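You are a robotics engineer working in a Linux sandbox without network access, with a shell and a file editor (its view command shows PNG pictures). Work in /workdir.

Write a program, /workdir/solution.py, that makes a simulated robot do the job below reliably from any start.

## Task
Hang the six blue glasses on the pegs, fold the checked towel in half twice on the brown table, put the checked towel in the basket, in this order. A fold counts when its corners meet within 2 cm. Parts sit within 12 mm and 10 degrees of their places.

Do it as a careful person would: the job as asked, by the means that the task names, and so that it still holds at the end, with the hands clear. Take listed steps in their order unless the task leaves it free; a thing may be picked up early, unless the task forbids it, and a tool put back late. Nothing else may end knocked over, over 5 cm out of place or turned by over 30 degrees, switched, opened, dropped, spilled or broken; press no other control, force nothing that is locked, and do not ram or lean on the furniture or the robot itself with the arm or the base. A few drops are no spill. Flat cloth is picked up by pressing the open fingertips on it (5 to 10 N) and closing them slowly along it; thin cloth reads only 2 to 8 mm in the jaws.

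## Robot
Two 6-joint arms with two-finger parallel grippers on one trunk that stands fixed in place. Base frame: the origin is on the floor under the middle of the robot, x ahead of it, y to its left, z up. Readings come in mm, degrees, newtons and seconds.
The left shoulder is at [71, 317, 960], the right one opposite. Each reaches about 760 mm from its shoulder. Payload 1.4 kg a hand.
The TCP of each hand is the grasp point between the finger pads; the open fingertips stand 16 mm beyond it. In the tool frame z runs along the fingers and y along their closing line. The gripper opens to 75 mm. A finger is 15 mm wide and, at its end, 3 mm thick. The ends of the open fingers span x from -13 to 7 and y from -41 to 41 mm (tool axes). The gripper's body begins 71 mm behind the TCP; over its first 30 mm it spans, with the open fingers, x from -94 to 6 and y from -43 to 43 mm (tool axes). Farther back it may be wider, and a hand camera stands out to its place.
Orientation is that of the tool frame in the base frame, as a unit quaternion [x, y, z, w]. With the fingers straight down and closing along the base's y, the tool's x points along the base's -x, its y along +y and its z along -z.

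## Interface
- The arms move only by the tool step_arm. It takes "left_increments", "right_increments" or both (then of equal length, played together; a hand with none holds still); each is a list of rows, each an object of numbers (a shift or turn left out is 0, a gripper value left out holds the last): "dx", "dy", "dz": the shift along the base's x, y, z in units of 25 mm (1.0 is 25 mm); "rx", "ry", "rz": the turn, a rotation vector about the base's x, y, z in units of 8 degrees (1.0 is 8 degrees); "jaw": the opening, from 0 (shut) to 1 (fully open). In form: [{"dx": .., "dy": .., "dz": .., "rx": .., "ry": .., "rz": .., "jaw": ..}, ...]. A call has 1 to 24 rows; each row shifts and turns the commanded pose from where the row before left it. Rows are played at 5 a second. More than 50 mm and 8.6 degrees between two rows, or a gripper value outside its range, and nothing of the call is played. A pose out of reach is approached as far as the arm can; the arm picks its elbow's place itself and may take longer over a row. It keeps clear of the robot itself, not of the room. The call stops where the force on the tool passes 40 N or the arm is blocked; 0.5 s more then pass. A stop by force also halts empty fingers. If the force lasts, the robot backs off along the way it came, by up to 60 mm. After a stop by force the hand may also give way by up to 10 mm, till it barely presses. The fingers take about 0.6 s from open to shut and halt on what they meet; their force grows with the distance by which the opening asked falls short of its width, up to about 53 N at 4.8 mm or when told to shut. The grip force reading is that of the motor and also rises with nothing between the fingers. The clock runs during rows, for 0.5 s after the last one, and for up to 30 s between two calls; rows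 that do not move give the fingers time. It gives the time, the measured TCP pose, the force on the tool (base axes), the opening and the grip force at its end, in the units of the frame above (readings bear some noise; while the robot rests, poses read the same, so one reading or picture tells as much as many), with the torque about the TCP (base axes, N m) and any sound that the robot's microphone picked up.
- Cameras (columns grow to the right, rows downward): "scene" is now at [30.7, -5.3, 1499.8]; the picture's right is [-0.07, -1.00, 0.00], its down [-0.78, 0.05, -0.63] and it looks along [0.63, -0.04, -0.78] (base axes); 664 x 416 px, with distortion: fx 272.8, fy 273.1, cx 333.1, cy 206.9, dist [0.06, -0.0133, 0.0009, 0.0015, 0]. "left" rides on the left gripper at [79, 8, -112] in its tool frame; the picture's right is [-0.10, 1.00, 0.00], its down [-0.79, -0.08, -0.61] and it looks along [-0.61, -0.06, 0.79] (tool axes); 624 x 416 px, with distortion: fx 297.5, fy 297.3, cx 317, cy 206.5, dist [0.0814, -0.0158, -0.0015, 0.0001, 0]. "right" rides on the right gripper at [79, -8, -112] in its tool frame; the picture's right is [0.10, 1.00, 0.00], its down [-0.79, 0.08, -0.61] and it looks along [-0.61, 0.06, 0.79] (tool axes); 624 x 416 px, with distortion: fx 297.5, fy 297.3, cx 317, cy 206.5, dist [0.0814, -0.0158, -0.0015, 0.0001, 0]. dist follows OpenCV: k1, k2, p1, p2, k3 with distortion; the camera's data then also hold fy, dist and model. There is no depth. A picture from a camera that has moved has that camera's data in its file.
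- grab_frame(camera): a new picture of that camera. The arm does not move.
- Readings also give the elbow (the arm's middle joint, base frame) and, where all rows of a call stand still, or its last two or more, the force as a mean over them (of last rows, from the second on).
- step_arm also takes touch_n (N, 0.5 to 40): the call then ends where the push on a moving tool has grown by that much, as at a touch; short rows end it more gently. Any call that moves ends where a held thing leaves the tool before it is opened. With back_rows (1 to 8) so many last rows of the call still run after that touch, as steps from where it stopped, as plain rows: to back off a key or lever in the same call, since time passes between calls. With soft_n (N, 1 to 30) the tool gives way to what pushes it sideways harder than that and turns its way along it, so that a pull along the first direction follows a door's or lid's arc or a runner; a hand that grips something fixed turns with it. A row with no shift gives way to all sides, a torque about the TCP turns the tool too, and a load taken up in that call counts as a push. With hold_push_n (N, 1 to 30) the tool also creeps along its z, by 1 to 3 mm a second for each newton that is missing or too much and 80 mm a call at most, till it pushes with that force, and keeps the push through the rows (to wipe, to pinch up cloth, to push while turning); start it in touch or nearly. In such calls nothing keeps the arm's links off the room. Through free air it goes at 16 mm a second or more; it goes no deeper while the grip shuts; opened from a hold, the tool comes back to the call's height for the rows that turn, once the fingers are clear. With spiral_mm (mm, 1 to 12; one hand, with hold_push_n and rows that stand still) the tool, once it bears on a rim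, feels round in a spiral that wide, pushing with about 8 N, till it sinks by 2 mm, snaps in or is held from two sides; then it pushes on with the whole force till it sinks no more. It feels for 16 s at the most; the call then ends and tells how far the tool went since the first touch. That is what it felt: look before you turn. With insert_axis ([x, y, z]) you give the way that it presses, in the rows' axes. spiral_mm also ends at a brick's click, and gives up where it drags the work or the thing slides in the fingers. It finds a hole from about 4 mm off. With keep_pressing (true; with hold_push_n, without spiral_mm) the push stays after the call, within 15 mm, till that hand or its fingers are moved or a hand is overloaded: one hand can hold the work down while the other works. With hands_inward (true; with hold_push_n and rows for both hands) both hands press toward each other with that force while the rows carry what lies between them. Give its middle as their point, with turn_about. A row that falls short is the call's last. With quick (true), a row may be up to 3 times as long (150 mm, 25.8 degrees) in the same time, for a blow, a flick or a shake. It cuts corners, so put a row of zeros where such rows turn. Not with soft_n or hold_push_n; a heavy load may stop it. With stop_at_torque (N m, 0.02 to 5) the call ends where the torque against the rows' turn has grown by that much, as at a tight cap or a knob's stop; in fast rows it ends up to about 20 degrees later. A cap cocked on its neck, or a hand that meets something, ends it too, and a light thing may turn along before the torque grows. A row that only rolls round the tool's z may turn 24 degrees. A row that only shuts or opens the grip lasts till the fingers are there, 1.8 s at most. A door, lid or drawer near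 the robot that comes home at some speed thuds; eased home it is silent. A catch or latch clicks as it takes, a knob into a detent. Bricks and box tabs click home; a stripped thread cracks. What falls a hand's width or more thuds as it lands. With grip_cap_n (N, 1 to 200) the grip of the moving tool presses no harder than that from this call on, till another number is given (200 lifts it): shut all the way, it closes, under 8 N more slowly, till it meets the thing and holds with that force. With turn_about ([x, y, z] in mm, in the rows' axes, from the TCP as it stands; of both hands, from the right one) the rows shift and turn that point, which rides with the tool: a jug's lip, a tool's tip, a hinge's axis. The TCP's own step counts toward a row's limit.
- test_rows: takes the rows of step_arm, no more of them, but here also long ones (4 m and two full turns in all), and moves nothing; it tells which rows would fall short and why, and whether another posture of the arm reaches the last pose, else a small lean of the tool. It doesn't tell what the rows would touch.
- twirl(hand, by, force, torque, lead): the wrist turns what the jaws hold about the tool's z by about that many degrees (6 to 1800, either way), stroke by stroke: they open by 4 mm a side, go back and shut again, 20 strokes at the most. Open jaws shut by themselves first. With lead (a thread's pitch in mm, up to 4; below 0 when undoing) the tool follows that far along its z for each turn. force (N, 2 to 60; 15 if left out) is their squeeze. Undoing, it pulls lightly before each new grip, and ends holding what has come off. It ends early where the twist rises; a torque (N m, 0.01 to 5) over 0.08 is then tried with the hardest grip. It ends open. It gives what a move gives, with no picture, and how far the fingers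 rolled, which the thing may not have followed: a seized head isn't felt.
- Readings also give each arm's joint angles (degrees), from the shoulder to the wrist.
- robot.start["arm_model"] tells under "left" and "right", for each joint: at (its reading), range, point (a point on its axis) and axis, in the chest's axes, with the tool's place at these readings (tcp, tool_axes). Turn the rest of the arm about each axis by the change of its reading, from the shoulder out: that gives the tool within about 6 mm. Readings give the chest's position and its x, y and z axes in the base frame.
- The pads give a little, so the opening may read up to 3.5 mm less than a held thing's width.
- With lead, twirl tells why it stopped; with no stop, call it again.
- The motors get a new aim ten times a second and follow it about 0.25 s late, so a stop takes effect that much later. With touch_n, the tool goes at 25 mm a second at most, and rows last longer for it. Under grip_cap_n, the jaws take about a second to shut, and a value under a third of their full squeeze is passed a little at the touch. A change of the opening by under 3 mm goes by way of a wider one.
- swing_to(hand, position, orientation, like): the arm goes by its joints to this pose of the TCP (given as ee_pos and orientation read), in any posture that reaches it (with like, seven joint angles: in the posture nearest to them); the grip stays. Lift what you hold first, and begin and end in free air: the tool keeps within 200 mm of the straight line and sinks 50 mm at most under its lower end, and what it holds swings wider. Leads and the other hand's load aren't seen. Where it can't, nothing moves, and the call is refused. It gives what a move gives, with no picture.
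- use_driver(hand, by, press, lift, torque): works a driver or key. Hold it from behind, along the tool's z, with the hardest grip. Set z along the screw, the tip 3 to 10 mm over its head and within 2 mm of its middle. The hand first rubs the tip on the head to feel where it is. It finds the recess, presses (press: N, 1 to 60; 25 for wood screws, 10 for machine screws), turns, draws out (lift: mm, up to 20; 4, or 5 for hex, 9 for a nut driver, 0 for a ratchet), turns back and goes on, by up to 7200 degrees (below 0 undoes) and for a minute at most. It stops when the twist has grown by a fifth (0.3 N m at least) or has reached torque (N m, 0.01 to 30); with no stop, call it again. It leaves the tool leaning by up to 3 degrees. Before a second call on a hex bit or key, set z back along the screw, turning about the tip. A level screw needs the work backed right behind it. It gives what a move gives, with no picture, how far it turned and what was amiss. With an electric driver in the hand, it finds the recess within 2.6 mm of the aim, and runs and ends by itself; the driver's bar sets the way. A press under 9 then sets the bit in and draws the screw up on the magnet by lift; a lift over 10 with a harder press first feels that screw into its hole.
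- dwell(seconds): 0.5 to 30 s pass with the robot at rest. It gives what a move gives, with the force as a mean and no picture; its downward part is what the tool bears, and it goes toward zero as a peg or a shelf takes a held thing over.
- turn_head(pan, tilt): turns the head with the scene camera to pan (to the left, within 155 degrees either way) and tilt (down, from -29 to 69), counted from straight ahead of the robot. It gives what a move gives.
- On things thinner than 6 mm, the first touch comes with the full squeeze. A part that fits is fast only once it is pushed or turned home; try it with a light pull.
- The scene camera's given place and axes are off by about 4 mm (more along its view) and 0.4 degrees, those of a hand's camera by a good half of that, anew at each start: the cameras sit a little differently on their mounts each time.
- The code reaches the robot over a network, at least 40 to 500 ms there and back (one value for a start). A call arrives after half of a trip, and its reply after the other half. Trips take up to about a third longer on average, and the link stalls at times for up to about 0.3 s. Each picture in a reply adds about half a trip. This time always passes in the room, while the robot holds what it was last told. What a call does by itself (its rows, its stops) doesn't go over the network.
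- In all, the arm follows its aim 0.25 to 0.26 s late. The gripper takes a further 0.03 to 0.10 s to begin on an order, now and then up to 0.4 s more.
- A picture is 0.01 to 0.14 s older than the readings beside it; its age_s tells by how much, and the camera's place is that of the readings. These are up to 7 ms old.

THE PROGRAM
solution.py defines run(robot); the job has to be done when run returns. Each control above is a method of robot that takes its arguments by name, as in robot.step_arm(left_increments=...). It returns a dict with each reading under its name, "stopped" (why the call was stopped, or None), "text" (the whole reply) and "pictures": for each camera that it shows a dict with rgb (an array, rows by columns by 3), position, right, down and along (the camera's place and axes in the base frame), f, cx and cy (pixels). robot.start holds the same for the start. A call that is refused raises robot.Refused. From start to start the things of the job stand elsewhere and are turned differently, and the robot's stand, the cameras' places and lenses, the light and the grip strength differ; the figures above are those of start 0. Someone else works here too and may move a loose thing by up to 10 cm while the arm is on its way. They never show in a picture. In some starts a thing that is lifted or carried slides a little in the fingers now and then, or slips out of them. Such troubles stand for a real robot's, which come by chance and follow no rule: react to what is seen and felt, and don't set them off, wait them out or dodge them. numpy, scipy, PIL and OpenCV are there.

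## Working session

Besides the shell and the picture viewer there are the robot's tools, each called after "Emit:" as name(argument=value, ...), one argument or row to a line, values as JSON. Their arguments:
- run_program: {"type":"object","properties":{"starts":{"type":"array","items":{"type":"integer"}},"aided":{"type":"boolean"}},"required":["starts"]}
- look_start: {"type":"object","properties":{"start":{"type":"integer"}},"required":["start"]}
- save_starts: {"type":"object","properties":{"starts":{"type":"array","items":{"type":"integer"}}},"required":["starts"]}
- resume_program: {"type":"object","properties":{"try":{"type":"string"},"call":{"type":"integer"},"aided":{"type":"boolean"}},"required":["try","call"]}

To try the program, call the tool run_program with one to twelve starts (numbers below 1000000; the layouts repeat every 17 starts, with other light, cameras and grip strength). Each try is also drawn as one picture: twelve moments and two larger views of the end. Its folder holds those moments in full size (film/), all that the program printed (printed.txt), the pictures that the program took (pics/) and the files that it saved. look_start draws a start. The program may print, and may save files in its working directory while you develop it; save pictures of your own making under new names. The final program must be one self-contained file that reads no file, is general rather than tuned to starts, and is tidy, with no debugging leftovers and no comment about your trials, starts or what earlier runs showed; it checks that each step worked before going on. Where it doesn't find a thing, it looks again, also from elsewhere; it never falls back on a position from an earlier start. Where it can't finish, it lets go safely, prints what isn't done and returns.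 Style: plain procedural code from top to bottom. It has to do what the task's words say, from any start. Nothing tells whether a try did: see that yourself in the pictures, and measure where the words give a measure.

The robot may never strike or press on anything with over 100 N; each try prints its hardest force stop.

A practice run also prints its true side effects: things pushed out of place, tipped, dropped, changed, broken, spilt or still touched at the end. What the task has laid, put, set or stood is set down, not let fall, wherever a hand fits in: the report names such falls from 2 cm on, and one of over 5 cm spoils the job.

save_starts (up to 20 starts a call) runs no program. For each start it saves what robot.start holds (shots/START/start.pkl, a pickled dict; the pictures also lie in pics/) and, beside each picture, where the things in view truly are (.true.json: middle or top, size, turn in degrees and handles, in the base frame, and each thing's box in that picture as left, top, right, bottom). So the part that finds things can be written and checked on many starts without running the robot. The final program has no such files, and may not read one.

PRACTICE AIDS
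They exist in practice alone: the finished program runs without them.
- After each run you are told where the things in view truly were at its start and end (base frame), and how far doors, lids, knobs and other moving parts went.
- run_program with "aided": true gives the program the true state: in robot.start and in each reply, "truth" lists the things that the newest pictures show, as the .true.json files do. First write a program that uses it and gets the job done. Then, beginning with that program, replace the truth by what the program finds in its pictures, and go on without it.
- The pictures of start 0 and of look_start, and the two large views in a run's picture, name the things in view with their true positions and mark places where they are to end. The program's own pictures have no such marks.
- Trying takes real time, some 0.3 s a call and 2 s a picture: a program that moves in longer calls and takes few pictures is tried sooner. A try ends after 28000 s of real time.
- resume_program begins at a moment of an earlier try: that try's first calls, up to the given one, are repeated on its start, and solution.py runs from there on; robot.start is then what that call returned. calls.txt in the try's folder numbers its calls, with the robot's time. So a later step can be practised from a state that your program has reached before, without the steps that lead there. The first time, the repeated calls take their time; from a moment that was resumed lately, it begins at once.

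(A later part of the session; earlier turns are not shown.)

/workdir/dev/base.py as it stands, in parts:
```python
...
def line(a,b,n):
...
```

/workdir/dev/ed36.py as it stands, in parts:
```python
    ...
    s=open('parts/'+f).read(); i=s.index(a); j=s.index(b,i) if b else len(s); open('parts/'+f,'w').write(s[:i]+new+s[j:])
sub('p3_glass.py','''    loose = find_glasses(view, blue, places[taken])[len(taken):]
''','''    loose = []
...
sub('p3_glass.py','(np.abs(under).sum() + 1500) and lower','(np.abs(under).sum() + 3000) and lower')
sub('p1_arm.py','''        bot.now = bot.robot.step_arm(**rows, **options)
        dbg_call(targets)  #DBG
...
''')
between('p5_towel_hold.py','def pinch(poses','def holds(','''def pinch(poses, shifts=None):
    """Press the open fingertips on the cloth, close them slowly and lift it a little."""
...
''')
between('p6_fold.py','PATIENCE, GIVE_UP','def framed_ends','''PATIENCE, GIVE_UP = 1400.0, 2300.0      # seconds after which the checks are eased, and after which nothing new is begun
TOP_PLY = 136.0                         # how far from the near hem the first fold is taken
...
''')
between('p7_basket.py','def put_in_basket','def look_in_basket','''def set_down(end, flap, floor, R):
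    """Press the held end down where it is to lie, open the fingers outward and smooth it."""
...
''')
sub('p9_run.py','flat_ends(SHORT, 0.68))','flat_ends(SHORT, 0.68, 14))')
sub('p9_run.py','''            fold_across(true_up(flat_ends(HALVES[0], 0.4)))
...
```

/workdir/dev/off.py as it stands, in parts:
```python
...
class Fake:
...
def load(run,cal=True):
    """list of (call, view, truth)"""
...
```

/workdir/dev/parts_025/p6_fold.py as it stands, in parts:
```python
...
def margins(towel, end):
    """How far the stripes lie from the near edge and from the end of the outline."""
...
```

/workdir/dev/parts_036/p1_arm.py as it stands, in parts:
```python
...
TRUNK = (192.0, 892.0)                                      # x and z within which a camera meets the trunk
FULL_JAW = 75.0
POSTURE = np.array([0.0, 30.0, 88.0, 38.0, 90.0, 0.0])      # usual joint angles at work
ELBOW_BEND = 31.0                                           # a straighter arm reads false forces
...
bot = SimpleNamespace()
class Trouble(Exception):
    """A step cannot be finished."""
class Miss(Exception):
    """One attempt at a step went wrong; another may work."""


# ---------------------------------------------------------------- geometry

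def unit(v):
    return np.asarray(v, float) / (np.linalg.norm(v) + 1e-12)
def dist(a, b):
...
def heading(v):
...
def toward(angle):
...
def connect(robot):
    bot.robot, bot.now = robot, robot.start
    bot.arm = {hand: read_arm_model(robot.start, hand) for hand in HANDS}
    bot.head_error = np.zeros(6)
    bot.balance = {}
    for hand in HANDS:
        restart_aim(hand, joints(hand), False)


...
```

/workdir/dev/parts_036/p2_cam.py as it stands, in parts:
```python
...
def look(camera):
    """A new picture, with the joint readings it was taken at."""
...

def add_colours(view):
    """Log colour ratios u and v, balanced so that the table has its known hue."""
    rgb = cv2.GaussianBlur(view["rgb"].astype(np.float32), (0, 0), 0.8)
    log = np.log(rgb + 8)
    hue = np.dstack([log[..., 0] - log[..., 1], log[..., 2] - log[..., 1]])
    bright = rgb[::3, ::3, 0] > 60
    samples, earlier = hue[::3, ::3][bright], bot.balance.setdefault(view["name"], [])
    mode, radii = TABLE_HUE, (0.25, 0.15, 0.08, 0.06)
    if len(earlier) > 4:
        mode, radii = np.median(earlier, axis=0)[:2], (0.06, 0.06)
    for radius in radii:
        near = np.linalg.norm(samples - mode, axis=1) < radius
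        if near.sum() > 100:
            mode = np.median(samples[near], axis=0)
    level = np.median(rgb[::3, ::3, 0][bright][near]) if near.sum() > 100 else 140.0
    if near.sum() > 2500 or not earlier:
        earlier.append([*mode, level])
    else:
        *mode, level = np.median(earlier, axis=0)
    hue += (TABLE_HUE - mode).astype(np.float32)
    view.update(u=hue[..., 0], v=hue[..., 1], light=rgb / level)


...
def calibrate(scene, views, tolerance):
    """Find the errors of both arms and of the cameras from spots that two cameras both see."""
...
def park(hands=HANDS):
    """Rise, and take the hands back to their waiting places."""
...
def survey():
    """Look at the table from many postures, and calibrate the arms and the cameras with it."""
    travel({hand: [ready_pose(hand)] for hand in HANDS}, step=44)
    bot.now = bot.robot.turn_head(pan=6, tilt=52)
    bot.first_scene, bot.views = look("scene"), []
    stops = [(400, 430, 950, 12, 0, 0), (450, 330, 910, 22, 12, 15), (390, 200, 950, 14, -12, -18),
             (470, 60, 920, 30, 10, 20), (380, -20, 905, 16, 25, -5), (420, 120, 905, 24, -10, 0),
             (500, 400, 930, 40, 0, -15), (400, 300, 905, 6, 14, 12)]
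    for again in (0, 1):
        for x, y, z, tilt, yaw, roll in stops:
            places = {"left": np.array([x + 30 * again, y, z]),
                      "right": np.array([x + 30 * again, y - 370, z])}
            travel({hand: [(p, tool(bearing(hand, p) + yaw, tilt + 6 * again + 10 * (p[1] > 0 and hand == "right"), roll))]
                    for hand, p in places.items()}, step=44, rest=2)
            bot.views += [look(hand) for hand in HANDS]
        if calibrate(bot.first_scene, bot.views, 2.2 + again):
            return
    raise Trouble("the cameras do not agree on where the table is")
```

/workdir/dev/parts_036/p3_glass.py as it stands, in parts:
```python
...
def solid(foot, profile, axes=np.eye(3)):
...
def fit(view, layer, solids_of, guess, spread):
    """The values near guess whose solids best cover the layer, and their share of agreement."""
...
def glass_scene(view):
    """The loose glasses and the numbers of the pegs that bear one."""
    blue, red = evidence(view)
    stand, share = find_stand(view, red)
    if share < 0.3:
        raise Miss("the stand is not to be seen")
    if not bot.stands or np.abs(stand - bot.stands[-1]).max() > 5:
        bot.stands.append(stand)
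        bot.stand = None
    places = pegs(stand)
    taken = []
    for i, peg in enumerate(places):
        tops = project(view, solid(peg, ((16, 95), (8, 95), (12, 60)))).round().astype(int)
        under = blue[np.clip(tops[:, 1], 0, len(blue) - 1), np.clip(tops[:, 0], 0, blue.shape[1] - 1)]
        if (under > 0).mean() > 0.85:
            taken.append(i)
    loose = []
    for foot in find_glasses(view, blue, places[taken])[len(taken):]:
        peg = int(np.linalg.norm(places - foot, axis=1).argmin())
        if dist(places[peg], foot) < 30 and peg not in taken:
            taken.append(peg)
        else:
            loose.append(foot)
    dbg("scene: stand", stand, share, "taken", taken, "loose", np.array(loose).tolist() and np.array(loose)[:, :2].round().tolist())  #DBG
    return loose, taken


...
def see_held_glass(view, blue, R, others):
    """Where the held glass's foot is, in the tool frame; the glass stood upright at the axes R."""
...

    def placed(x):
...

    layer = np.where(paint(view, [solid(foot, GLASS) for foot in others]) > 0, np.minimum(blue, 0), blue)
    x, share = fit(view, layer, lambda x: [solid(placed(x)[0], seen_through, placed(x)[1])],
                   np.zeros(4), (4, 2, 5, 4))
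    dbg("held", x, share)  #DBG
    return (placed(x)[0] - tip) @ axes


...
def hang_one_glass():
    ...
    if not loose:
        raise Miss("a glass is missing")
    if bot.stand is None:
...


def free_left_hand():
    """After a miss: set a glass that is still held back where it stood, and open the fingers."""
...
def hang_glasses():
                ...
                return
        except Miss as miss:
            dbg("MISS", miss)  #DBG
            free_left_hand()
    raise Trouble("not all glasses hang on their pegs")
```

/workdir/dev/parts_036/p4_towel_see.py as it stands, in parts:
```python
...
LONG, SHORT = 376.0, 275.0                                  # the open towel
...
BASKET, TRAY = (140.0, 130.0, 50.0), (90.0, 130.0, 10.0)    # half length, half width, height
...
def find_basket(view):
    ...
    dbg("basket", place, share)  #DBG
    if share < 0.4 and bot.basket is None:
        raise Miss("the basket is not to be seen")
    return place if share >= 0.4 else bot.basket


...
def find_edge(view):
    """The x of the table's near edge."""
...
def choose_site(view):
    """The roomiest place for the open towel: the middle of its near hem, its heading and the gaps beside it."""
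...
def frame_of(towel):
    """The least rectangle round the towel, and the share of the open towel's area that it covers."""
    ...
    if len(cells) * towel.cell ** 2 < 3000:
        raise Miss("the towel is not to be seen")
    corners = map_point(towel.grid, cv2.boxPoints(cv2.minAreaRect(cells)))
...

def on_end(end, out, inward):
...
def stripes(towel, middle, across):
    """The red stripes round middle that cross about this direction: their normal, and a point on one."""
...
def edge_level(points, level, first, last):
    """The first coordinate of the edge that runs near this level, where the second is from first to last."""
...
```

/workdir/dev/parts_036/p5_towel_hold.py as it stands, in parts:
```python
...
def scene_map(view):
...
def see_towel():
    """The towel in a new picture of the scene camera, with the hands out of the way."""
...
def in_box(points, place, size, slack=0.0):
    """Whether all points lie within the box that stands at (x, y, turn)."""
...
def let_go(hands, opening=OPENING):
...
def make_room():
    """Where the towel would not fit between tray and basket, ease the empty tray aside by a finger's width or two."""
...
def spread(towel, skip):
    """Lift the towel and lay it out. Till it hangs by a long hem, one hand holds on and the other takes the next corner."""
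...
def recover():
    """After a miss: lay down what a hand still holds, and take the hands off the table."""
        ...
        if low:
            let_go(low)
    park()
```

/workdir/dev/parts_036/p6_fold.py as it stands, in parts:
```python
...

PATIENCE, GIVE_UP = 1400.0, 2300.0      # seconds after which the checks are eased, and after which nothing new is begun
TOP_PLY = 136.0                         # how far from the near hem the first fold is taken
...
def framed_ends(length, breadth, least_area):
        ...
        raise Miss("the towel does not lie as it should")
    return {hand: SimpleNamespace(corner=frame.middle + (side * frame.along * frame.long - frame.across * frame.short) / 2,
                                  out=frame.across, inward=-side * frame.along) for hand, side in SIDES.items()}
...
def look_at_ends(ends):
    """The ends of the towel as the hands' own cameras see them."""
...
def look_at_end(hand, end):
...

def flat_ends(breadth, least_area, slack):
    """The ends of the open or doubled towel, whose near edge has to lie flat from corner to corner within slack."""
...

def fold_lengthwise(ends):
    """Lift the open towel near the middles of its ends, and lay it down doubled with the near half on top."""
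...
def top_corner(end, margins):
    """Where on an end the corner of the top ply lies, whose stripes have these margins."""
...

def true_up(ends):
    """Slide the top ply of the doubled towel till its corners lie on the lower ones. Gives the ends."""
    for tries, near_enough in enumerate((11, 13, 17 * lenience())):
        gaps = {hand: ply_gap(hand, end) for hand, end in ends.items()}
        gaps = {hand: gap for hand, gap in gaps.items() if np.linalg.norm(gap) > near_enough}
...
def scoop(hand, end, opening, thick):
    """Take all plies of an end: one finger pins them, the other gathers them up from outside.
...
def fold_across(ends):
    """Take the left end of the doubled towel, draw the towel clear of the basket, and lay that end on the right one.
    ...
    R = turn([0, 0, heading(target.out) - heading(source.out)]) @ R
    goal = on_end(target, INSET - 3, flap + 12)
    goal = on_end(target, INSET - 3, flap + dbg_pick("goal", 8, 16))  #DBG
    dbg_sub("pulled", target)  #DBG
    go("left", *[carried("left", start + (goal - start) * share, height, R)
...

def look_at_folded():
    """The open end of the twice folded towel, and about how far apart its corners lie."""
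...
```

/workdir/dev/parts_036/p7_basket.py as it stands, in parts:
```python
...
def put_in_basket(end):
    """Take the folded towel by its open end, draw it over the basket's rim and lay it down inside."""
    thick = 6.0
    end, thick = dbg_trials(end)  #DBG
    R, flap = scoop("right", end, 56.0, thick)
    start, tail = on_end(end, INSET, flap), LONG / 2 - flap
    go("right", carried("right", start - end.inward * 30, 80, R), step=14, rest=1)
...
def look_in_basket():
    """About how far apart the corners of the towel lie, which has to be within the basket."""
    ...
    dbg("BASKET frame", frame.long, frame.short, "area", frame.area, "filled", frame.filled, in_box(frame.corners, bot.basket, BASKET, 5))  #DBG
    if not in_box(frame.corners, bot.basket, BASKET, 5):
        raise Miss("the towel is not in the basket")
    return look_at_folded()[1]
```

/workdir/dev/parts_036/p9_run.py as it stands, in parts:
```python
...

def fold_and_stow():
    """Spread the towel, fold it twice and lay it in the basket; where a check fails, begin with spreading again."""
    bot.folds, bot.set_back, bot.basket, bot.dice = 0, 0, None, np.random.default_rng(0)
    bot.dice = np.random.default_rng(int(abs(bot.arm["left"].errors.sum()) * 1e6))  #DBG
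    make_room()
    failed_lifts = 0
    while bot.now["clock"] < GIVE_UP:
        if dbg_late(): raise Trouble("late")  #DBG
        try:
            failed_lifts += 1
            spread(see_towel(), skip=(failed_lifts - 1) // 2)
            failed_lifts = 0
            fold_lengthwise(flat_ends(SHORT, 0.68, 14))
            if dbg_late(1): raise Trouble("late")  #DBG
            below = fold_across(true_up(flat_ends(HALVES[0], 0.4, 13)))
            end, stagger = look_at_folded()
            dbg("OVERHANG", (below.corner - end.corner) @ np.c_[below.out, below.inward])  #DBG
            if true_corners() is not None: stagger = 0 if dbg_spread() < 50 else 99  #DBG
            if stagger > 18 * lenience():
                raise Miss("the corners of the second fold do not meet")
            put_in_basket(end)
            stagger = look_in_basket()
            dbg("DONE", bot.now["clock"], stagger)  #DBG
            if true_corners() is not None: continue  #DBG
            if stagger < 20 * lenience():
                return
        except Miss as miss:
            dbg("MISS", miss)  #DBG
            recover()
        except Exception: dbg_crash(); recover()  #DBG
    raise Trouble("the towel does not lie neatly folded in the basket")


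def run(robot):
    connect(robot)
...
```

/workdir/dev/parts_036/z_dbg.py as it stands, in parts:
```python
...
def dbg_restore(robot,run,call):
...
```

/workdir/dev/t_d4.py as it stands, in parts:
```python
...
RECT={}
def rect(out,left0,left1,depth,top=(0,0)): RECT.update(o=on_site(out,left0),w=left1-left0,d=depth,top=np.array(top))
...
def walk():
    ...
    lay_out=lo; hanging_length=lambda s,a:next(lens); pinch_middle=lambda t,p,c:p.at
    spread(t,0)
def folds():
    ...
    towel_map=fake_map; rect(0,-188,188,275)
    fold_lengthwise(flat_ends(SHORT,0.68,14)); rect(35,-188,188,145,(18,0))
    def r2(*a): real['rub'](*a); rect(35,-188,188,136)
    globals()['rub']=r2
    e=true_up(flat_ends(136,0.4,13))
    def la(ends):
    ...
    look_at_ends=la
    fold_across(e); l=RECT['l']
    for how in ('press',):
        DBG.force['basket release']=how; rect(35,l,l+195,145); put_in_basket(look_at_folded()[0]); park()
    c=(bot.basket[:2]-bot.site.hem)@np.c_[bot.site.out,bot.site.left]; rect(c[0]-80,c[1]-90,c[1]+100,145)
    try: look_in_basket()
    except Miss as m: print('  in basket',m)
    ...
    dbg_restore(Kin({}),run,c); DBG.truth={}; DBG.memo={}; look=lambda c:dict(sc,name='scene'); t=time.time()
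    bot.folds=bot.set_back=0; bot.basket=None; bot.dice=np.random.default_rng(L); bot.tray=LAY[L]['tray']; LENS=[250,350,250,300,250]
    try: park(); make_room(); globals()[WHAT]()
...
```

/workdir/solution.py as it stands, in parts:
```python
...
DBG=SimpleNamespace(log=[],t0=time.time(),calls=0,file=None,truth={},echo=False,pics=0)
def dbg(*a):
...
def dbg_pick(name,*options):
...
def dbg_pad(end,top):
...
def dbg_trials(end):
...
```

```bash
cd /workdir/dev; cat > ed37.py <<'E'
def sub(f,a,b,n=1):
    s=open('parts/'+f).read(); assert s.count(a)>=1,(f,a); assert n!=1 or s.count(a)==1,(f,a,s.count(a)); open('parts/'+f,'w').write(s.replace(a,b))
def between(f,a,b,new):
    s=open('parts/'+f).read(); i=s.index(a); j=s.index(b,i) if b else len(s); open('parts/'+f,'w').write(s[:i]+new+s[j:])
sub('p1_arm.py','''    """One attempt at a step went wrong; another may work."""
''','''    """One attempt at a step went wrong; another may work."""


class Unseen(Miss):
    """A thing was not found in the scene camera's picture."""
''')
sub('p1_arm.py','''    bot.balance = {}
''','''    bot.balance, bot.glances = {}, itertools.cycle(GLANCES)
''')
sub('p1_arm.py','''FULL_JAW = 75.0
''','''GLANCES = ((6, 52), (14, 49), (-2, 55))                     # pan and tilt of the head, in the order of their use
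FULL_JAW = 75.0
''')
sub('p2_cam.py','''def add_colours(view):''','''def next_glance():
    """Turn the head to see the table, each time from another side."""
    pan, tilt = next(bot.glances)
    bot.now = bot.robot.turn_head(pan=pan, tilt=tilt)


def add_colours(view):''')
sub('p2_cam.py','''    bot.now = bot.robot.turn_head(pan=6, tilt=52)
    bot.first_scene, bot.views = look("scene"), []
''','''    next_glance()
    scene, views = look("scene"), []
''')
sub('p2_cam.py','bot.views += ','views += ')
sub('p2_cam.py','calibrate(bot.first_scene, bot.views, 2.2 + again)','calibrate(scene, views, 2.2 + again)')
sub('p3_glass.py','Miss("the stand is not to be seen")','Unseen("the stand is not to be seen")')
sub('p3_glass.py','Miss("a glass is missing")','Unseen("a glass is not to be seen")')
sub('p3_glass.py','''        except Miss as miss:
            dbg("MISS", miss)  #DBG
            free_left_hand()
''','''        except Unseen:
            next_glance()
        except Miss as miss:
            print(f"Another go at a glass: {miss}.")
            free_left_hand()
''')
sub('p4_towel_see.py','Miss("the basket is not to be seen")','Unseen("the basket is not to be seen")')
sub('p4_towel_see.py','Miss("the towel is not to be seen")','Unseen("the towel is not to be seen")')
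sub('p5_towel_hold.py','''            let_go(low)
    park()
''','''            let_go(low)
''')
between('p6_fold.py','PATIENCE, GIVE_UP','    return {hand: SimpleNamespace(corner=frame','''PATIENCE, HASTE = 700.0, 1250.0         # seconds between which the checks are eased
GIVE_UP = 1200.0                        # seconds after which nothing new is begun
MEET = 20.0                             # how near the corners of a fold have to lie
TOP_PLY = 136.0                         # how far from the near hem the first fold is taken
HALVES = np.array([136.0, 183.0])       # breadth and length of an evenly folded towel
INSET, OUTSIDE = 45.0, 9.0              # where a finger comes down to gather an end: how far along it, and how far off it


def eased(strict, lenient):
    """The limit of a check. It is eased as time runs out, or as a nearly open towel is turned down again and again."""
    share = max((bot.now["clock"] - PATIENCE) / (HASTE - PATIENCE), (bot.near_misses - 2) / 8)
    return np.interp(share, (0, 1), (strict, lenient))


def framed_ends(length, most_breadth, least_area):
    """About where the ends of the towel are. It has to lie square before the robot, with about this size."""
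    frame = frame_of(see_towel())
    dbg("frame", frame.long, frame.short, "area", frame.area, "filled", frame.filled, heading(frame.across))  #DBG
    if abs(frame.long - length) > 34 or frame.short > most_breadth or frame.area < least_area or frame.across[0] < 0.75:
        raise Miss(f"it lies {frame.long:.0f} by {frame.short:.0f} mm and shows {frame.area:.0%} of its area")
''')
between('p6_fold.py','def flat_ends','def fold_lengthwise','''def flat_ends(most_breadth, least_area, slack):
    """The ends of the open or doubled towel, whose near edge has to lie flat from corner to corner within slack."""
    ends = look_at_ends(framed_ends(LONG + 2, most_breadth, least_area))
    lack = max(abs(LONG - dist(*(end.corner for end in ends.values()))), *(end.ear for end in ends.values()))
    if lack > slack:
        raise Miss(f"its near edge lies {lack:.0f} mm out of true")
    return ends


def lay_open():
    """Spread the towel, by another edge where the usual one keeps failing. Gives its ends."""
    towel = see_towel()
    bot.near_misses = bot.near_misses + 1 if frame_of(towel).area > 0.7 else 0
    bot.failed_lifts += 1
    spread(towel, skip=(bot.failed_lifts - 1) // 2 + (bot.near_misses % 5 == 4))
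    bot.failed_lifts = 0
    ends = flat_ends(SHORT + 50, eased(0.835, 0.7), eased(10, 20))
    bot.near_misses = 0
    return ends


''')
between('p6_fold.py','def true_up','        gaps = {hand: ply_gap','''def true_up():
    """Check the doubled towel, and slide its top ply till its corners lie on the lower ones. Gives the ends."""
    ends = flat_ends(eased(154.5, 175), 0.4, eased(7.5, 20))
    for tries, near_enough in enumerate((12, 13, eased(17, 34))):
''')
sub('p6_fold.py','''    goal = on_end(target, INSET - 3, flap + 12)
    goal = on_end(target, INSET - 3, flap + dbg_pick("goal", 8, 16))  #DBG
''','''    goal = on_end(target, INSET - 3, flap + 16)
''')
between('p6_fold.py','def look_at_folded',None,'''def look_at_folded(below=None):
    """The open end of the twice folded towel, and about how far apart its corners lie.

    A top ply that falls short shows in its stripes. One that goes too far hides the others,
    but it makes the towel longer and stands out beyond the end that was seen below."""
    end = look_at_end("right", framed_ends(LONG / 2 + 12, eased(158, 180), 0.2)["right"])
    top = top_corner(end, bot.margins["left"] * (-1, 1) + (SHORT, 0))
    length = edge_level(end.line[:, ::-1], HALVES[1] + 12, 20, 60)
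    overhang = (below.corner - end.corner) @ below.inward - 6 if below else 0
    dbg_pad(end, top)  #DBG
    return end, max(np.linalg.norm(top), 1.8 * end.ear, 2 * (length - HALVES[1]), overhang)
''')
sub('p7_basket.py','''    thick = 6.0
    end, thick = dbg_trials(end)  #DBG
    R, flap = scoop("right", end, 56.0, thick)
''','''    R, flap = scoop("right", end, 56.0, 4.0)
''')
sub('p7_basket.py','''    if not in_box(frame.corners, bot.basket, BASKET, 5):
        raise Miss("the towel is not in the basket")''','''    if not in_box(frame.corners, bot.basket, BASKET, 32):
        raise Miss("it is not all in the basket")''')
between('p9_run.py','def fold_and_stow','def run(','''def fold_and_stow():
    """Spread the towel, fold it twice and lay it in the basket. Gives how far apart its corners lie there."""
    fold_lengthwise(lay_open())
    end, stagger = look_at_folded(fold_across(true_up()))
    if stagger > eased(MEET - 1, 36):
        raise Miss(f"the corners of the second fold lie about {stagger:.0f} mm apart")
    put_in_basket(end)
    stagger = look_in_basket()
    if stagger > eased(MEET, 40):
        raise Miss(f"its corners have shifted about {stagger:.0f} mm apart in the basket")
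    return stagger


def do_towel():
    """Fold and stow the towel; where a check fails, begin with spreading it again."""
    bot.folds = bot.set_back = bot.failed_lifts = bot.near_misses = 0
    bot.basket, bot.site, bot.dice = None, None, np.random.default_rng(0)
    while bot.now["clock"] < GIVE_UP:
        try:
            if bot.site is None:
                make_room()
            return fold_and_stow()
        except (Miss, ValueError) as miss:      # a ValueError comes from an outline that nothing can be fitted to
            print(f"Another go at the towel: {miss}.")
            recover()
            if isinstance(miss, Unseen):
                next_glance()
    raise Trouble("the time is up")


''')
sub('p9_run.py','''        fold_and_stow()
        park()
''','''        stagger = do_towel()
        park()
        if stagger > MEET:
            print(f"Not done well: the towel lies folded in the basket, but its corners are about {stagger:.0f} mm apart.")
''')
E
python3 ed37.py && python3 build.py final && python3 - <<'E'
import ast,re,builtins
s=open('/workdir/solution.py').read(); t=ast.parse(s)
names=[n.name for n in t.body if isinstance(n,(ast.FunctionDef,ast.ClassDef))]
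for n in t.body:
    if isinstance(n,ast.Assign):
        for x in ast.walk(n.targets[0]):
            if isinstance(x,ast.Name): names.append(x.id)
print('unused',[n for n in names if len(re.findall(r'\b'+n+r'\b',s))<2])
import symtable
g={}; exec(compile(s,'s','exec'),g)
def walk(tb):
    for sy in tb.get_symbols():
        if sy.is_global() and sy.get_name() not in g and not hasattr(builtins,sy.get_name()): print('UNDEFINED',tb.get_name(),sy.get_name())
        if tb.get_type()=='function' and sy.is_local() and not sy.is_referenced() and not sy.get_name().startswith(('_','.')) and not any(sy.get_name() in [x.get_name() for x in c.get_symbols()] for c in tb.get_children()): print('unused local',tb.get_name(),sy.get_name())
    for c in tb.get_children(): walk(c)
walk(symtable.symtable(s,'s','exec'))
attrs=set(re.findall(r'bot\.(\w+)',s)); print({a:len(re.findall(r'bot\.'+a+r'\b',s)) for a in attrs})
print(len(s.split('\n')),max(map(len,s.split('\n'))),'dbg' in s.lower())
E
cat simbot.py
```

```text
unused []
UNDEFINED top angle
unused local leaned R
unused local leaned across
unused local travel rest
unused local travel leg
unused local set_jaws rolls
unused local robot_mask half
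unused local robot_mask side
unused local first_offsets hand
unused local survey tilt
unused local survey yaw
unused local survey roll
unused local find_stand xy
unused local hand_gap opening
unused local posts glass
unused local see_held_glass share
unused local find_box xy
unused local choose_site axes
unused local end_near first
unused local end_near last
unused local end_near points
unused local clear_poses points
unused local poses_at closings
unused local poses_at opening
unused local poses_at limit
unused local lifted by
unused local come_over opening
unused local slide press
unused local slide opening
unused local slide shares
unused local slide p
unused local slide R
unused local drag lags
unused local drag lead
unused local bear_down press
unused local lift_off pose
unused local let_go opening
unused local abreast height
unused local abreast left
unused local plan_lift shifts
unused local plan_lift twists
unused local plan_lift kept
unused local plan_lift lean
unused local plan_lift middle
unused local plan_lift half
unused local true_up near_enough
unused local scoop thick
unused local scoop inward
unused local smooth_down end
unused local smooth_down floor
unused local smooth_down R
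{'robot': 7, 'set_back': 6, 'site': 23, 'edge': 6, 'head_error': 3, 'tray': 13, 'grip': 3, 'start': 2, 'near_misses': 6, 'failed_lifts': 4, 'glances': 2, 'arm': 38, 'margins': 4, 'basket': 14, 'folds': 10, 'Refused': 4, 'taken_from': 6, 'dice': 2, 'now': 11, 'stands': 11, 'balance': 2, 'stand': 9, 'held': 7}
2021 129 False
"""a kinematic stand-in for the robot: catches exceptions and unreachable poses offline"""
from off import *
import off
class Kin:
    Refused=RuntimeError
    def __init__(s,pics): s.pics=pics; s.w={h:75. for h in HANDS}; s.t=0; s.grip=3.
    def step_arm(s,**kw):
        r=dict(bot.now,stopped=None,text='')
        for h in HANDS:
            rows=kw.get(h+'_increments')
            if rows is None: continue
            for row in rows:
                assert np.linalg.norm([row[k] for k in('dx','dy','dz')])*25<=50 and np.linalg.norm([row[k] for k in('rx','ry','rz')])*8<=8.6,row
                if 'jaw' in row: assert 0<=row['jaw']<=1; s.w[h]=max(row['jaw']*75,s.grip)
            a=bot.arm[h]; q=np.zeros(7); q[a.used]=a.sent+DROOP-FRICTION*a.side; r[h+'_joint angles']=q; r[h+'_width']=s.w[h]; n=len(rows)
        s.t+=0.2*n+0.5; r['clock']=round(s.t,1)
        c=clearance({h:bot.arm[h].aim for h in HANDS})
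        if c<5: print('CLEARANCE',c,[bot.arm[h].aim[0] for h in HANDS])
        return r
    def grab_frame(s,camera): return dict(pictures={camera:s.pics[camera]})
```

```bash
cd /workdir/dev; python3 - <<'E'
exec(open('ed37.py').read().split("sub('p1_arm.py'")[0])
sub('p3_glass.py','''    x, share = fit(view, layer, lambda x: [solid(placed(x)[0], seen_through, placed(x)[1])],
                   np.zeros(4), (4, 2, 5, 4))
    dbg("held", x, share)  #DBG
''','''    x, _ = fit(view, layer, lambda x: [solid(placed(x)[0], seen_through, placed(x)[1])], np.zeros(4), (4, 2, 5, 4))
''')
s=open('t_d4.py').read()
s=s.replace("fold_lengthwise(flat_ends(SHORT,0.68,14))","sp=spread; globals()['spread']=lambda *a,**k:None; fold_lengthwise(lay_open()); globals()['spread']=sp").replace("true_up(flat_ends(136,0.4,13))","true_up()")
s=s.replace("fold_across(e); l=RECT['l']","below=fold_across(e); l=RECT['l']").replace("put_in_basket(look_at_folded()[0])","e,st=look_at_folded(below); print('  stagger',round(st)); put_in_basket(e)").replace("try: look_in_basket()","try: print('  in basket',round(look_in_basket()))")
s=s.replace("bot.folds=bot.set_back=0;","bot.folds=bot.set_back=bot.near_misses=bot.failed_lifts=0;").replace("spread(t,0)","spread(t,0); rect(0,-175,188,255); towel_map=fake_map; lens=iter(LENS); print('  skip'); spread(see_towel(),1)")
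open('t_d4.py','w').write(s)
E
(python3 t_d4.py folds 0 1 2 3 4 5 > d1.txt 2>&1 &  python3 t_d4.py folds 6 7 8 9 10 11 > d2.txt 2>&1 & python3 t_d4.py folds 12 13 14 16 > d3.txt 2>&1 & python3 t_d4.py walk 0 3 7 12 > d4.txt 2>&1 & wait); grep -hE "==|MISS|stagger|basket|Error|Trace|CLEAR|NO SM" d1.txt d2.txt d3.txt | tr '\n' ' ' | sed 's/==/\n==/g'; echo; cat d4.txt | cut -c1-130
```

```text
== layout 4 014_start123   stagger 22   in basket 16 
== layout 2 014_start121   stagger 22   in basket 17 
== layout 1 014_start120   stagger 22   in basket 16 
== layout 0 014_start119   stagger 22   in basket 17 
== layout 5 010_start56   stagger 22   in basket 16 
== layout 3 010_start54   stagger 22   in basket 17 
== layout 11 014_start130   stagger 22   in basket 17 
== layout 7 014_start126   stagger 22   in basket 17 
== layout 6 014_start125   stagger 22   in basket 17 
== layout 9 013_start111   stagger 22   in basket 17 
== layout 8 013_start110   stagger 22   in basket 17 
== layout 10 011_start78   stagger 22   in basket 17 
== layout 16 014_start135   stagger 22   in basket 16 
== layout 14 014_start133   stagger 22   in basket 17 
== layout 13 014_start132   stagger 22   in basket 16 
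== layout 12 014_start131   stagger 22   in basket 17 
== layout 12 014_start131
   lift: span 185 swing -1.5 twists [26. -4.] kept 1 lean 0
   lift: span 211.8 swing 77.8 twists [90. 63.] kept 1 lean 14
   held moves [-11.9  44.5  12. ]
   lift: span 211.8 swing 77.8 twists [90. 63.] kept 1 lean 14
   held moves [0. 0. 0.]
   NEAR 7.7 93.3 23.7
   lift: span 292.6 swing -75.3 twists [-90. -90.] kept 1 lean 14
   held moves [-15.2 -60.3  12. ]
   lift: span 291.5 swing -76.6 twists [-90. -77.] kept 0.5 lean 0
   held moves [0. 0. 0.]
  skip
   lift: span 199.8 swing -90.5 twists [-90. -45.] kept 1 lean 0
   lift: span 218.5 swing -74.2 twists [-90. -89.] kept 0.5 lean 0
   held moves [-12.3 -44.7  12. ]
   lift: span 218.5 swing -74.2 twists [-90. -89.] kept 0.5 lean 0
   held moves [0. 0. 0.]
   lift: span 291.1 swing 75.2 twists [77. 90.] kept 1 lean 0
   held moves [-15.3  60.   12. ]
   lift: span 291.1 swing 75.2 twists [76. 90.] kept 1 lean 0
   held moves [0. 0. 0.]
cpu 58.9 robot 236
== layout 7 014_start126
   lift: span 185 swing -2.2 twists [ 25. -14.] kept 1 lean 0
   lift: span 217.2 swing 74.6 twists [90. 90.] kept 1 lean 14
   held moves [-11.9  44.5  12. ]
   lift: span 217.2 swing 74.6 twists [90. 90.] kept 1 lean 14
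   held moves [0. 0. 0.]
   lift: span 274.1 swing -65.5 twists [-67. -65.] kept 1 lean 0
   held moves [ -41.1 -110.9   24. ]
   lift: span 274.1 swing -65.5 twists [-66. -65.] kept 1 lean 0
   held moves [0. 0. 0.]
   lift: span 217.9 swing 83.5 twists [90. 90.] kept 1 lean 14
   held moves [0. 0. 0.]
   lift: span 217.0 swing 63.7 twists [90. 79.] kept 1 lean 14
   held moves [-33.4  85.6  24. ]
   lift: span 261.7 swing -65.5 twists [-77. -66.] kept 1 lean 0
   held moves [ -39.4 -105.8   24. ]
   lift: span 261.7 swing -65.5 twists [-76. -66.] kept 1 lean 0
   held moves [0. 0. 0.]
  skip
   lift: span 203.4 swing 86.9 twists [87. 90.] kept 1 lean 14
   NEAR -9.2 402.8 43.3
MISS the arms would touch each other ['<module>', 'walk', 'spread', 'take_hold', 'come_over', 'travel', 'follow']
cpu 33.0 robot 207
== layout 0 014_start119
   lift: span 185 swing -2.3 twists [ 25. -10.] kept 1 lean 0
   lift: span 210.5 swing 65.7 twists [90. 66.] kept 1 lean 0
   held moves [-32.2  84.7  24. ]
   lift: span 210.5 swing 65.7 twists [90. 66.] kept 1 lean 0
   held moves [0. 0. 0.]
   lift: span 264.0 swing -54.2 twists [  5. -54.] kept 1 lean 0
   held moves [ -76.4 -154.6   36. ]
   lift: span 264.0 swing -54.2 twists [  5. -54.] kept 1 lean 0
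   held moves [0. 0. 0.]
   lift: span 217.1 swing 61.3 twists [90. 90.] kept 1 lean 14
   held moves [-34.4  84.9  24. ]
   lift: span 217.1 swing 61.3 twists [90. 90.] kept 1 lean 14
   held moves [0. 0. 0.]
   lift: span 267.2 swing -62.6 twists [ 25. -90.] kept 1 lean 0
   held moves [ -39.8 -106.1   24. ]
   lift: span 267.2 swing -62.6 twists [ 25. -90.] kept 1 lean 0
   held moves [0. 0. 0.]
  skip
   lift: span 198.3 swing 88.8 twists [59. 90.] kept 1 lean 0
   NEAR -12.2 402.9 29.5
MISS the arms would touch each other ['<module>', 'walk', 'spread', 'take_hold', 'come_over', 'travel', 'follow']
cpu 24.7 robot 206
== layout 3 010_start54
   lift: span 185 swing 1.5 twists [ 24. -14.] kept 1 lean 0
   lift: span 216.1 swing 83.9 twists [90. 90.] kept 1 lean 14
   held moves [0. 0. 0.]
   lift: span 216.1 swing 83.9 twists [90. 90.] kept 1 lean 14
   held moves [0. 0. 0.]
   lift: span 260.2 swing -54.2 twists [-13. -54.] kept 1 lean 0
   held moves [ -64.9 -157.3   36. ]
   lift: span 260.2 swing -54.2 twists [-15. -54.] kept 1 lean 0
   held moves [0. 0. 0.]
   lift: span 217.9 swing 83.2 twists [90. 90.] kept 1 lean 14
   held moves [0. 0. 0.]
   lift: span 218.8 swing 72.2 twists [90. 90.] kept 1 lean 14
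   held moves [-15.7  43.9  12. ]
   lift: span 255.7 swing -54.2 twists [-13. -54.] kept 0.5 lean 0
   held moves [ -63.9 -154.5   36. ]
   lift: span 255.7 swing -54.2 twists [-15. -54.] kept 0.5 lean 0
   held moves [0. 0. 0.]
  skip
   lift: span 205.1 swing 90.3 twists [61. 90.] kept 1 lean 0
   lift: span 219.8 swing -63.7 twists [-65. -79.] kept 1 lean 0
   held moves [-27.8 -89.   24. ]
   lift: span 219.8 swing -63.7 twists [-64. -79.] kept 1 lean 0
   held moves [0. 0. 0.]
   lift: span 266.9 swing 65.3 twists [79. 66.] kept 1 lean 0
   held moves [-47.9 104.7  24. ]
   lift: span 266.9 swing 65.3 twists [78. 66.] kept 1 lean 0
   held moves [0. 0. 0.]
   lift: span 217.4 swing -63.8 twists [-90. -79.] kept 0.5 lean 0
   held moves [-27.3 -88.1  24. ]
   lift: span 213.9 swing -65.3 twists [-90. -65.] kept 0 lean 14
   held moves [0. 0. 0.]
   lift: span 261.4 swing 64.1 twists [55. 79.] kept 1 lean 0
   held moves [-46.3 101.1  24. ]
   lift: span 261.4 swing 64.1 twists [55. 79.] kept 1 lean 0
   held moves [0. 0. 0.]
cpu 32.5 robot 405
```

```bash
cd /workdir/dev; cat > t_bk2.py <<'E'
from off import *
import re
dbg=lambda *a:None
for d in sorted(glob.glob('../runs/03[56]_*')):
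    run=os.path.basename(d); L=open(d+'/log.txt').read().split('\n')
    idx=[i for i,l in enumerate(L) if l.startswith('BASKET frame') and float(l.split()[2])<260]
    if not idx: continue
    V=load(run)
    for i in idx:
        call=[int(re.match(r'\s+\[(\d+)\]',m).group(1)) for m in L[:i] if re.match(r'\s+\[(\d+)\]',m)][-1]
        dbg_restore(Fake({}),run,call); bot.folds=2; bot.basket=None
        S=[v for v in V if v['name']=='scene' and v['call']<=call]; bot.edge=find_edge([v for v in S if v['call']>=pickle.load(open(d+'/mark_glasses.pkl','rb'))[0]][0])
        for v in S[-4:]:
            try: choose_site(v)
            except Miss: pass
        f=frame_of(scene_map(S[-1])); a=bot.basket[2]
        ins=np.abs((f.corners-bot.basket[:2])@np.c_[toward(a),toward(a+90)]).max(0)-BASKET[:2]
        print(run,call,round(f.long),round(f.short),'head',round(heading(f.across)),'basket',bot.basket.round(),'beyond',ins.round())
E
timeout 170 python3 t_bk2.py
```

```text
tray [359.5 354.6   0.3] 0.85
basket [ 413.7 -362.8   -1.9] 0.81
site 218.0 [308.  -6.] 0 [42.2 34.1]
tray [359.  354.8   0.1] 0.85
basket [ 410.6 -364.5   -1.1] 0.82
site 218.0 [308. -10.] 0 [46.7 34.1]
tray [359.3 354.9   0.3] 0.85
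basket [ 412.9 -372.1   -3.5] 0.65
site 218.0 [308. -10.] 0 [46.5 35.8]
tray [359.4 354.8   0.3] 0.85
basket [ 410.7 -366.3   -1.1] 0.52
site 218.0 [308. -10.] 0 [46.4 35.7]
035_start165 415 237 149 head -8 basket [ 411. -366.   -1.] beyond [-19.  -3.]
tray [452.  454.9  -9.9] 0.85
basket [ 502.  -321.2   20.6] 0.83
site 320.0 [356.  74.] 0 [49.3 36.3]
tray [452.4 454.6  -9.6] 0.85
basket [ 502.  -320.7   20.4] 0.83
site 320.0 [356.  74.] 0 [49.4 36.1]
tray [452.2 454.7  -9.7] 0.85
basket [ 501.4 -326.8   18.8] 0.42
site 320.0 [356.  70.] 0 [53.3 40.5]
tray [452.5 454.8  -9.6] 0.85
basket [ 501.9 -320.9   20.6] 0.63
site 320.0 [356.  74.] 0 [49.6 36. ]
035_start170 317 217 195 head 12 basket [ 502. -321.   21.] beyond [-16.  -1.]
tray [359.4 436.3   0.6] 0.85
basket [ 440.2 -314.7  -21.6] 0.82
site 221.0 [308.  74.] 0 [43.3 28.3]
tray [359.2 436.6   0.8] 0.85
basket [ 440.4 -314.7  -21.7] 0.82
site 221.0 [308.  74.] 0 [43.4 28.2]
tray [359.2 436.5   0.7] 0.85
basket [ 444.4 -315.7  -19.9] 0.6
site 221.0 [308.  74.] 0 [43.4 31.8]
tray [359.2 436.6   0.7] 0.85
basket [ 444.1 -316.5  -22. ] 0.6
site 221.0 [308.  74.] 0 [43.5 29.6]
035_start171 293 199 144 head -19 basket [ 444. -316.  -22.] beyond [-20.  -9.]
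tray [453.6 443.8   2.7] 0.85
basket [ 535.8 -344.    -5.8] 0.81
site 317.0 [353.  38.] 0 [83.7 50.6]
tray [453.1 443.8   3.1] 0.85
basket [ 534.5 -344.1   -6.6] 0.81
site 317.0 [353.  42.] 0 [79.2 52.8]
tray [453.  443.6   2.9] 0.85
basket [ 535.  -346.5   -4.6] 0.41
site 317.0 [353.  34.] 0 [87.3 51.7]
tray [453.  443.5   2.3] 0.85
basket [ 602.2 -356.1   -9. ] 0.37
site 317.0 [353.  34.] 0 [88.1 51.7]
036_start175 384 225 169 head -18 basket [ 535. -346.   -5.] beyond [15.  4.]
tray [353.2 496.9  -6. ] 0.85
basket [ 382.8 -245.2    0.1] 0.81
site 215.0 [308. 114.] 0 [56.2 40.9]
tray [353.4 496.6  -5.7] 0.85
basket [ 383.1 -244.9    0.1] 0.82
site 215.0 [308. 114.] 0 [56.3 40.7]
tray [353.1 497.8  -5.9] 0.85
basket [ 386.7 -248.3   -1.3] 0.7
site 215.0 [308. 114.] 0 [57.2 41.8]
tray [353.2 497.7  -5.8] 0.85
basket [ 383.4 -245.4    0. ] 0.6
site 215.0 [308. 114.] 0 [57.3 41.3]
036_start178 348 204 149 head 2 basket [ 383. -245.    0.] beyond [-35. -12.]
tray [307.7 408.5  -4.6] 0.86
basket [ 384.4 -275.    -5.4] 0.81
site 191.0 [308.  62.] 0 [21.8 10.3]
tray [307.8 408.7  -4.6] 0.86
basket [ 384.4 -275.    -5.6] 0.81
site 191.0 [308.  62.] 0 [21.9 10.1]
tray [307.5 408.2  -4.8] 0.85
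basket [ 385.7 -278.1   -5.7] 0.71
site 191.0 [314.6  62. ] -2 [23.6 13.3]
tray [307.8 408.9  -4.6] 0.86
basket [ 384.4 -275.    -5.5] 0.53
site 191.0 [308.  62.] 0 [22.  10.3]
036_start179 342 198 141 head -1 basket [ 384. -275.   -5.] beyond [-51.  -3.]
tray [364.1 495.5  -4.5] 0.85
basket [ 432.5 -216.8  -15.1] 0.83
site 221.0 [308. 146.] 0 [24.8 12.8]
tray [364.  495.4  -4.2] 0.85
basket [ 431.8 -216.8  -15.1] 0.83
site 221.0 [308. 146.] 0 [25.1 12.8]
tray [364.  495.5  -4.2] 0.85
basket [ 435.7 -216.2  -14.2] 0.5
site 221.0 [308. 146.] 0 [25.3 13.8]
tray [364.  495.7  -4.2] 0.85
basket [ 432.6 -217.4  -15.1] 0.61
site 221.0 [308. 146.] 0 [25.4 13.5]
036_start181 550 205 150 head -14 basket [ 433. -217.  -15.] beyond [-15. -10.]
tray [359.  353.5   0.1] 0.85
basket [ 407.2 -378.6   -5.2] 0.83
site 218.0 [308. -14.] 0 [49.4 34.5]
tray [358.9 353.7   0.2] 0.85
basket [ 407.3 -378.3   -5.3] 0.83
site 218.0 [308. -10.] 0 [45.4 38. ]
tray [359.1 353.5   0.1] 0.85
basket [ 407.7 -382.5   -7.9] 0.62
site 218.0 [308. -10.] 0 [45.4 36.4]
tray [358.8 353.5   0.3] 0.85
basket [ 406.6 -378.1   -5.1] 0.56
site 218.0 [308. -14.] 0 [49.1 34.2]
036_start182 447 216 148 head 6 basket [ 407. -378.   -5.] beyond [ 6. -8.]
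tray [453.4 413.3   4.6] 0.85
basket [ 538.8 -305.4  -12.1] 0.8
site 311.0 [347.  58.] 0 [30.4 19. ]
tray [453.5 413.2   4.3] 0.85
basket [ 538.9 -305.6  -12. ] 0.8
site 311.0 [347.  58.] 0 [30.8 19.4]
tray [453.9 413.3   4.4] 0.85
basket [ 544.9 -280.3  -19.8] 0.38
site 311.0 [347.  58.] 0 [30.8 19.4]
tray [453.6 413.5   4.7] 0.85
basket [ 542.  -307.   -12.2] 0.53
site 311.0 [347.  58.] 0 [30.5 20.3]
036_start185 348 242 169 head -13 basket [ 542. -307.  -12.] beyond [-14.  -3.]
tray [417.3 343.6  -0.2] 0.85
basket [ 506.3 -394.   -24.6] 0.81
site 275.0 [311.  -6.] 0 [31.4 23.6]
tray [417.1 342.4  -0.6] 0.85
basket [ 506.3 -394.1  -24.5] 0.81
site 275.0 [311. -10.] 0 [33.5 19.8]
tray [417.1 342.1  -0.6] 0.85
basket [ 522.6 -366.   -30.1] 0.37
site 275.0 [311. -10.] 0 [33.2 19.8]
tray [417.1 342.3  -0.6] 0.85
basket [ 511.8 -397.   -24.7] 0.61
site 275.0 [311. -10.] 0 [33.4 22.3]
036_start186 528 221 150 head -13 basket [ 512. -397.  -25.] beyond [13. -6.]
```

```bash
cd /workdir/dev; python3 - <<'E'
exec(open('ed37.py').read().split("sub('p1_arm.py'")[0])
sub('p4_towel_see.py','share < 0.4 and bot.basket is None','share < 0.45 and bot.basket is None')
sub('p4_towel_see.py','place if share >= 0.4 else','place if share >= 0.45 else')
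sub('p6_fold.py','GIVE_UP = 1200.0 ','GIVE_UP = 1250.0 ')
E
python3 build.py final; cp -r parts parts_037; sed -n '/^def fold_and_stow/,$p' ../solution.py; sed -n '/^PATIENCE/,/^def viewing_pose/p' ../solution.py
cat > t_fin.py <<'E'
# the clean build from the top, on recorded replies, as far as they fit
import pickle,cv2,numpy as np,traceback
g={}; exec(compile(open('/workdir/solution.py').read(),'solution.py','exec'),g)
L=pickle.load(open('/workdir/runs/036_start181/log.pkl','rb'))
class Done(BaseException): pass
class R:
    Refused=RuntimeError
    def __init__(s): s.start=L[0]['r']; s.i=0
    def __getattr__(s,name):
        def f(**kw):
            s.i+=1; e=L[s.i]
            if e['name']!=name: print('diverged at',s.i,name,e['name']); raise Done
            r=dict(e['r'],text=''); r['pictures']={c:dict(p,rgb=cv2.imdecode(p['rgb'],1)) for c,p in r['pictures'].items()}
            return r
        return f
try: g['run'](R())
except Done: pass
E
time timeout 200 python3 t_fin.py
```

```text
def fold_and_stow():
    """Spread the towel, fold it twice and lay it in the basket. Gives how far apart its corners lie there."""
    fold_lengthwise(lay_open())
    end, stagger = look_at_folded(fold_across(true_up()))
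    if stagger > eased(MEET - 1, 36):
        raise Miss(f"the corners of the second fold lie about {stagger:.0f} mm apart")
    put_in_basket(end)
    stagger = look_in_basket()
    if stagger > eased(MEET, 40):
        raise Miss(f"its corners have shifted about {stagger:.0f} mm apart in the basket")
    return stagger


def do_towel():
    """Fold and stow the towel; where a check fails, begin with spreading it again."""
    bot.folds = bot.set_back = bot.failed_lifts = bot.near_misses = 0
    bot.basket, bot.site, bot.dice = None, None, np.random.default_rng(0)
    while bot.now["clock"] < GIVE_UP:
        try:
            if bot.site is None:
                make_room()
            return fold_and_stow()
        except (Miss, ValueError) as miss:      # a ValueError comes from an outline that nothing can be fitted to
            print(f"Another go at the towel: {miss}.")
            recover()
            if isinstance(miss, Unseen):
                next_glance()
    raise Trouble("the time is up")


def run(robot):
    connect(robot)
    left_to_do = ["hanging the glasses", "folding the towel and putting it in the basket"]
    try:
        survey()
        hang_glasses()
        left_to_do.pop(0)
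        park()
        stagger = do_towel()
        park()
        if stagger > MEET:
            print(f"Not done well: the towel lies folded in the basket, but its corners are about {stagger:.0f} mm apart.")
    except (Trouble, Miss, robot.Refused) as trouble:
        with suppress(Miss, robot.Refused):
            park()
        print(f"Not done: {'; '.join(left_to_do)} ({trouble}).")
PATIENCE, HASTE = 700.0, 1250.0         # seconds between which the checks are eased
GIVE_UP = 1250.0                        # seconds after which nothing new is begun
MEET = 20.0                             # how near the corners of a fold have to lie
TOP_PLY = 136.0                         # how far from the near hem the first fold is taken
HALVES = np.array([136.0, 183.0])       # breadth and length of an evenly folded towel
INSET, OUTSIDE = 45.0, 9.0              # where a finger comes down to gather an end: how far along it, and how far off it


def eased(strict, lenient):
    """The limit of a check. It is eased as time runs out, or as a nearly open towel is turned down again and again."""
    share = max((bot.now["clock"] - PATIENCE) / (HASTE - PATIENCE), (bot.near_misses - 2) / 8)
    return np.interp(share, (0, 1), (strict, lenient))


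def framed_ends(length, most_breadth, least_area):
    """About where the ends of the towel are. It has to lie square before the robot, with about this size."""
    frame = frame_of(see_towel())
    if abs(frame.long - length) > 34 or frame.short > most_breadth or frame.area < least_area or frame.across[0] < 0.75:
        raise Miss(f"it lies {frame.long:.0f} by {frame.short:.0f} mm and shows {frame.area:.0%} of its area")
    return {hand: SimpleNamespace(corner=frame.middle + (side * frame.along * frame.long - frame.across * frame.short) / 2,
                                  out=frame.across, inward=-side * frame.along) for hand, side in SIDES.items()}


def viewing_pose(hand, end):
Another go at the towel: it lies 340 by 232 mm and shows 72% of its area.
Another go at the towel: it lies 352 by 246 mm and shows 77% of its area.
diverged at 239 grab_frame step_arm
real	0m29.948s
user	0m28.914s
sys	0m0.675s
```

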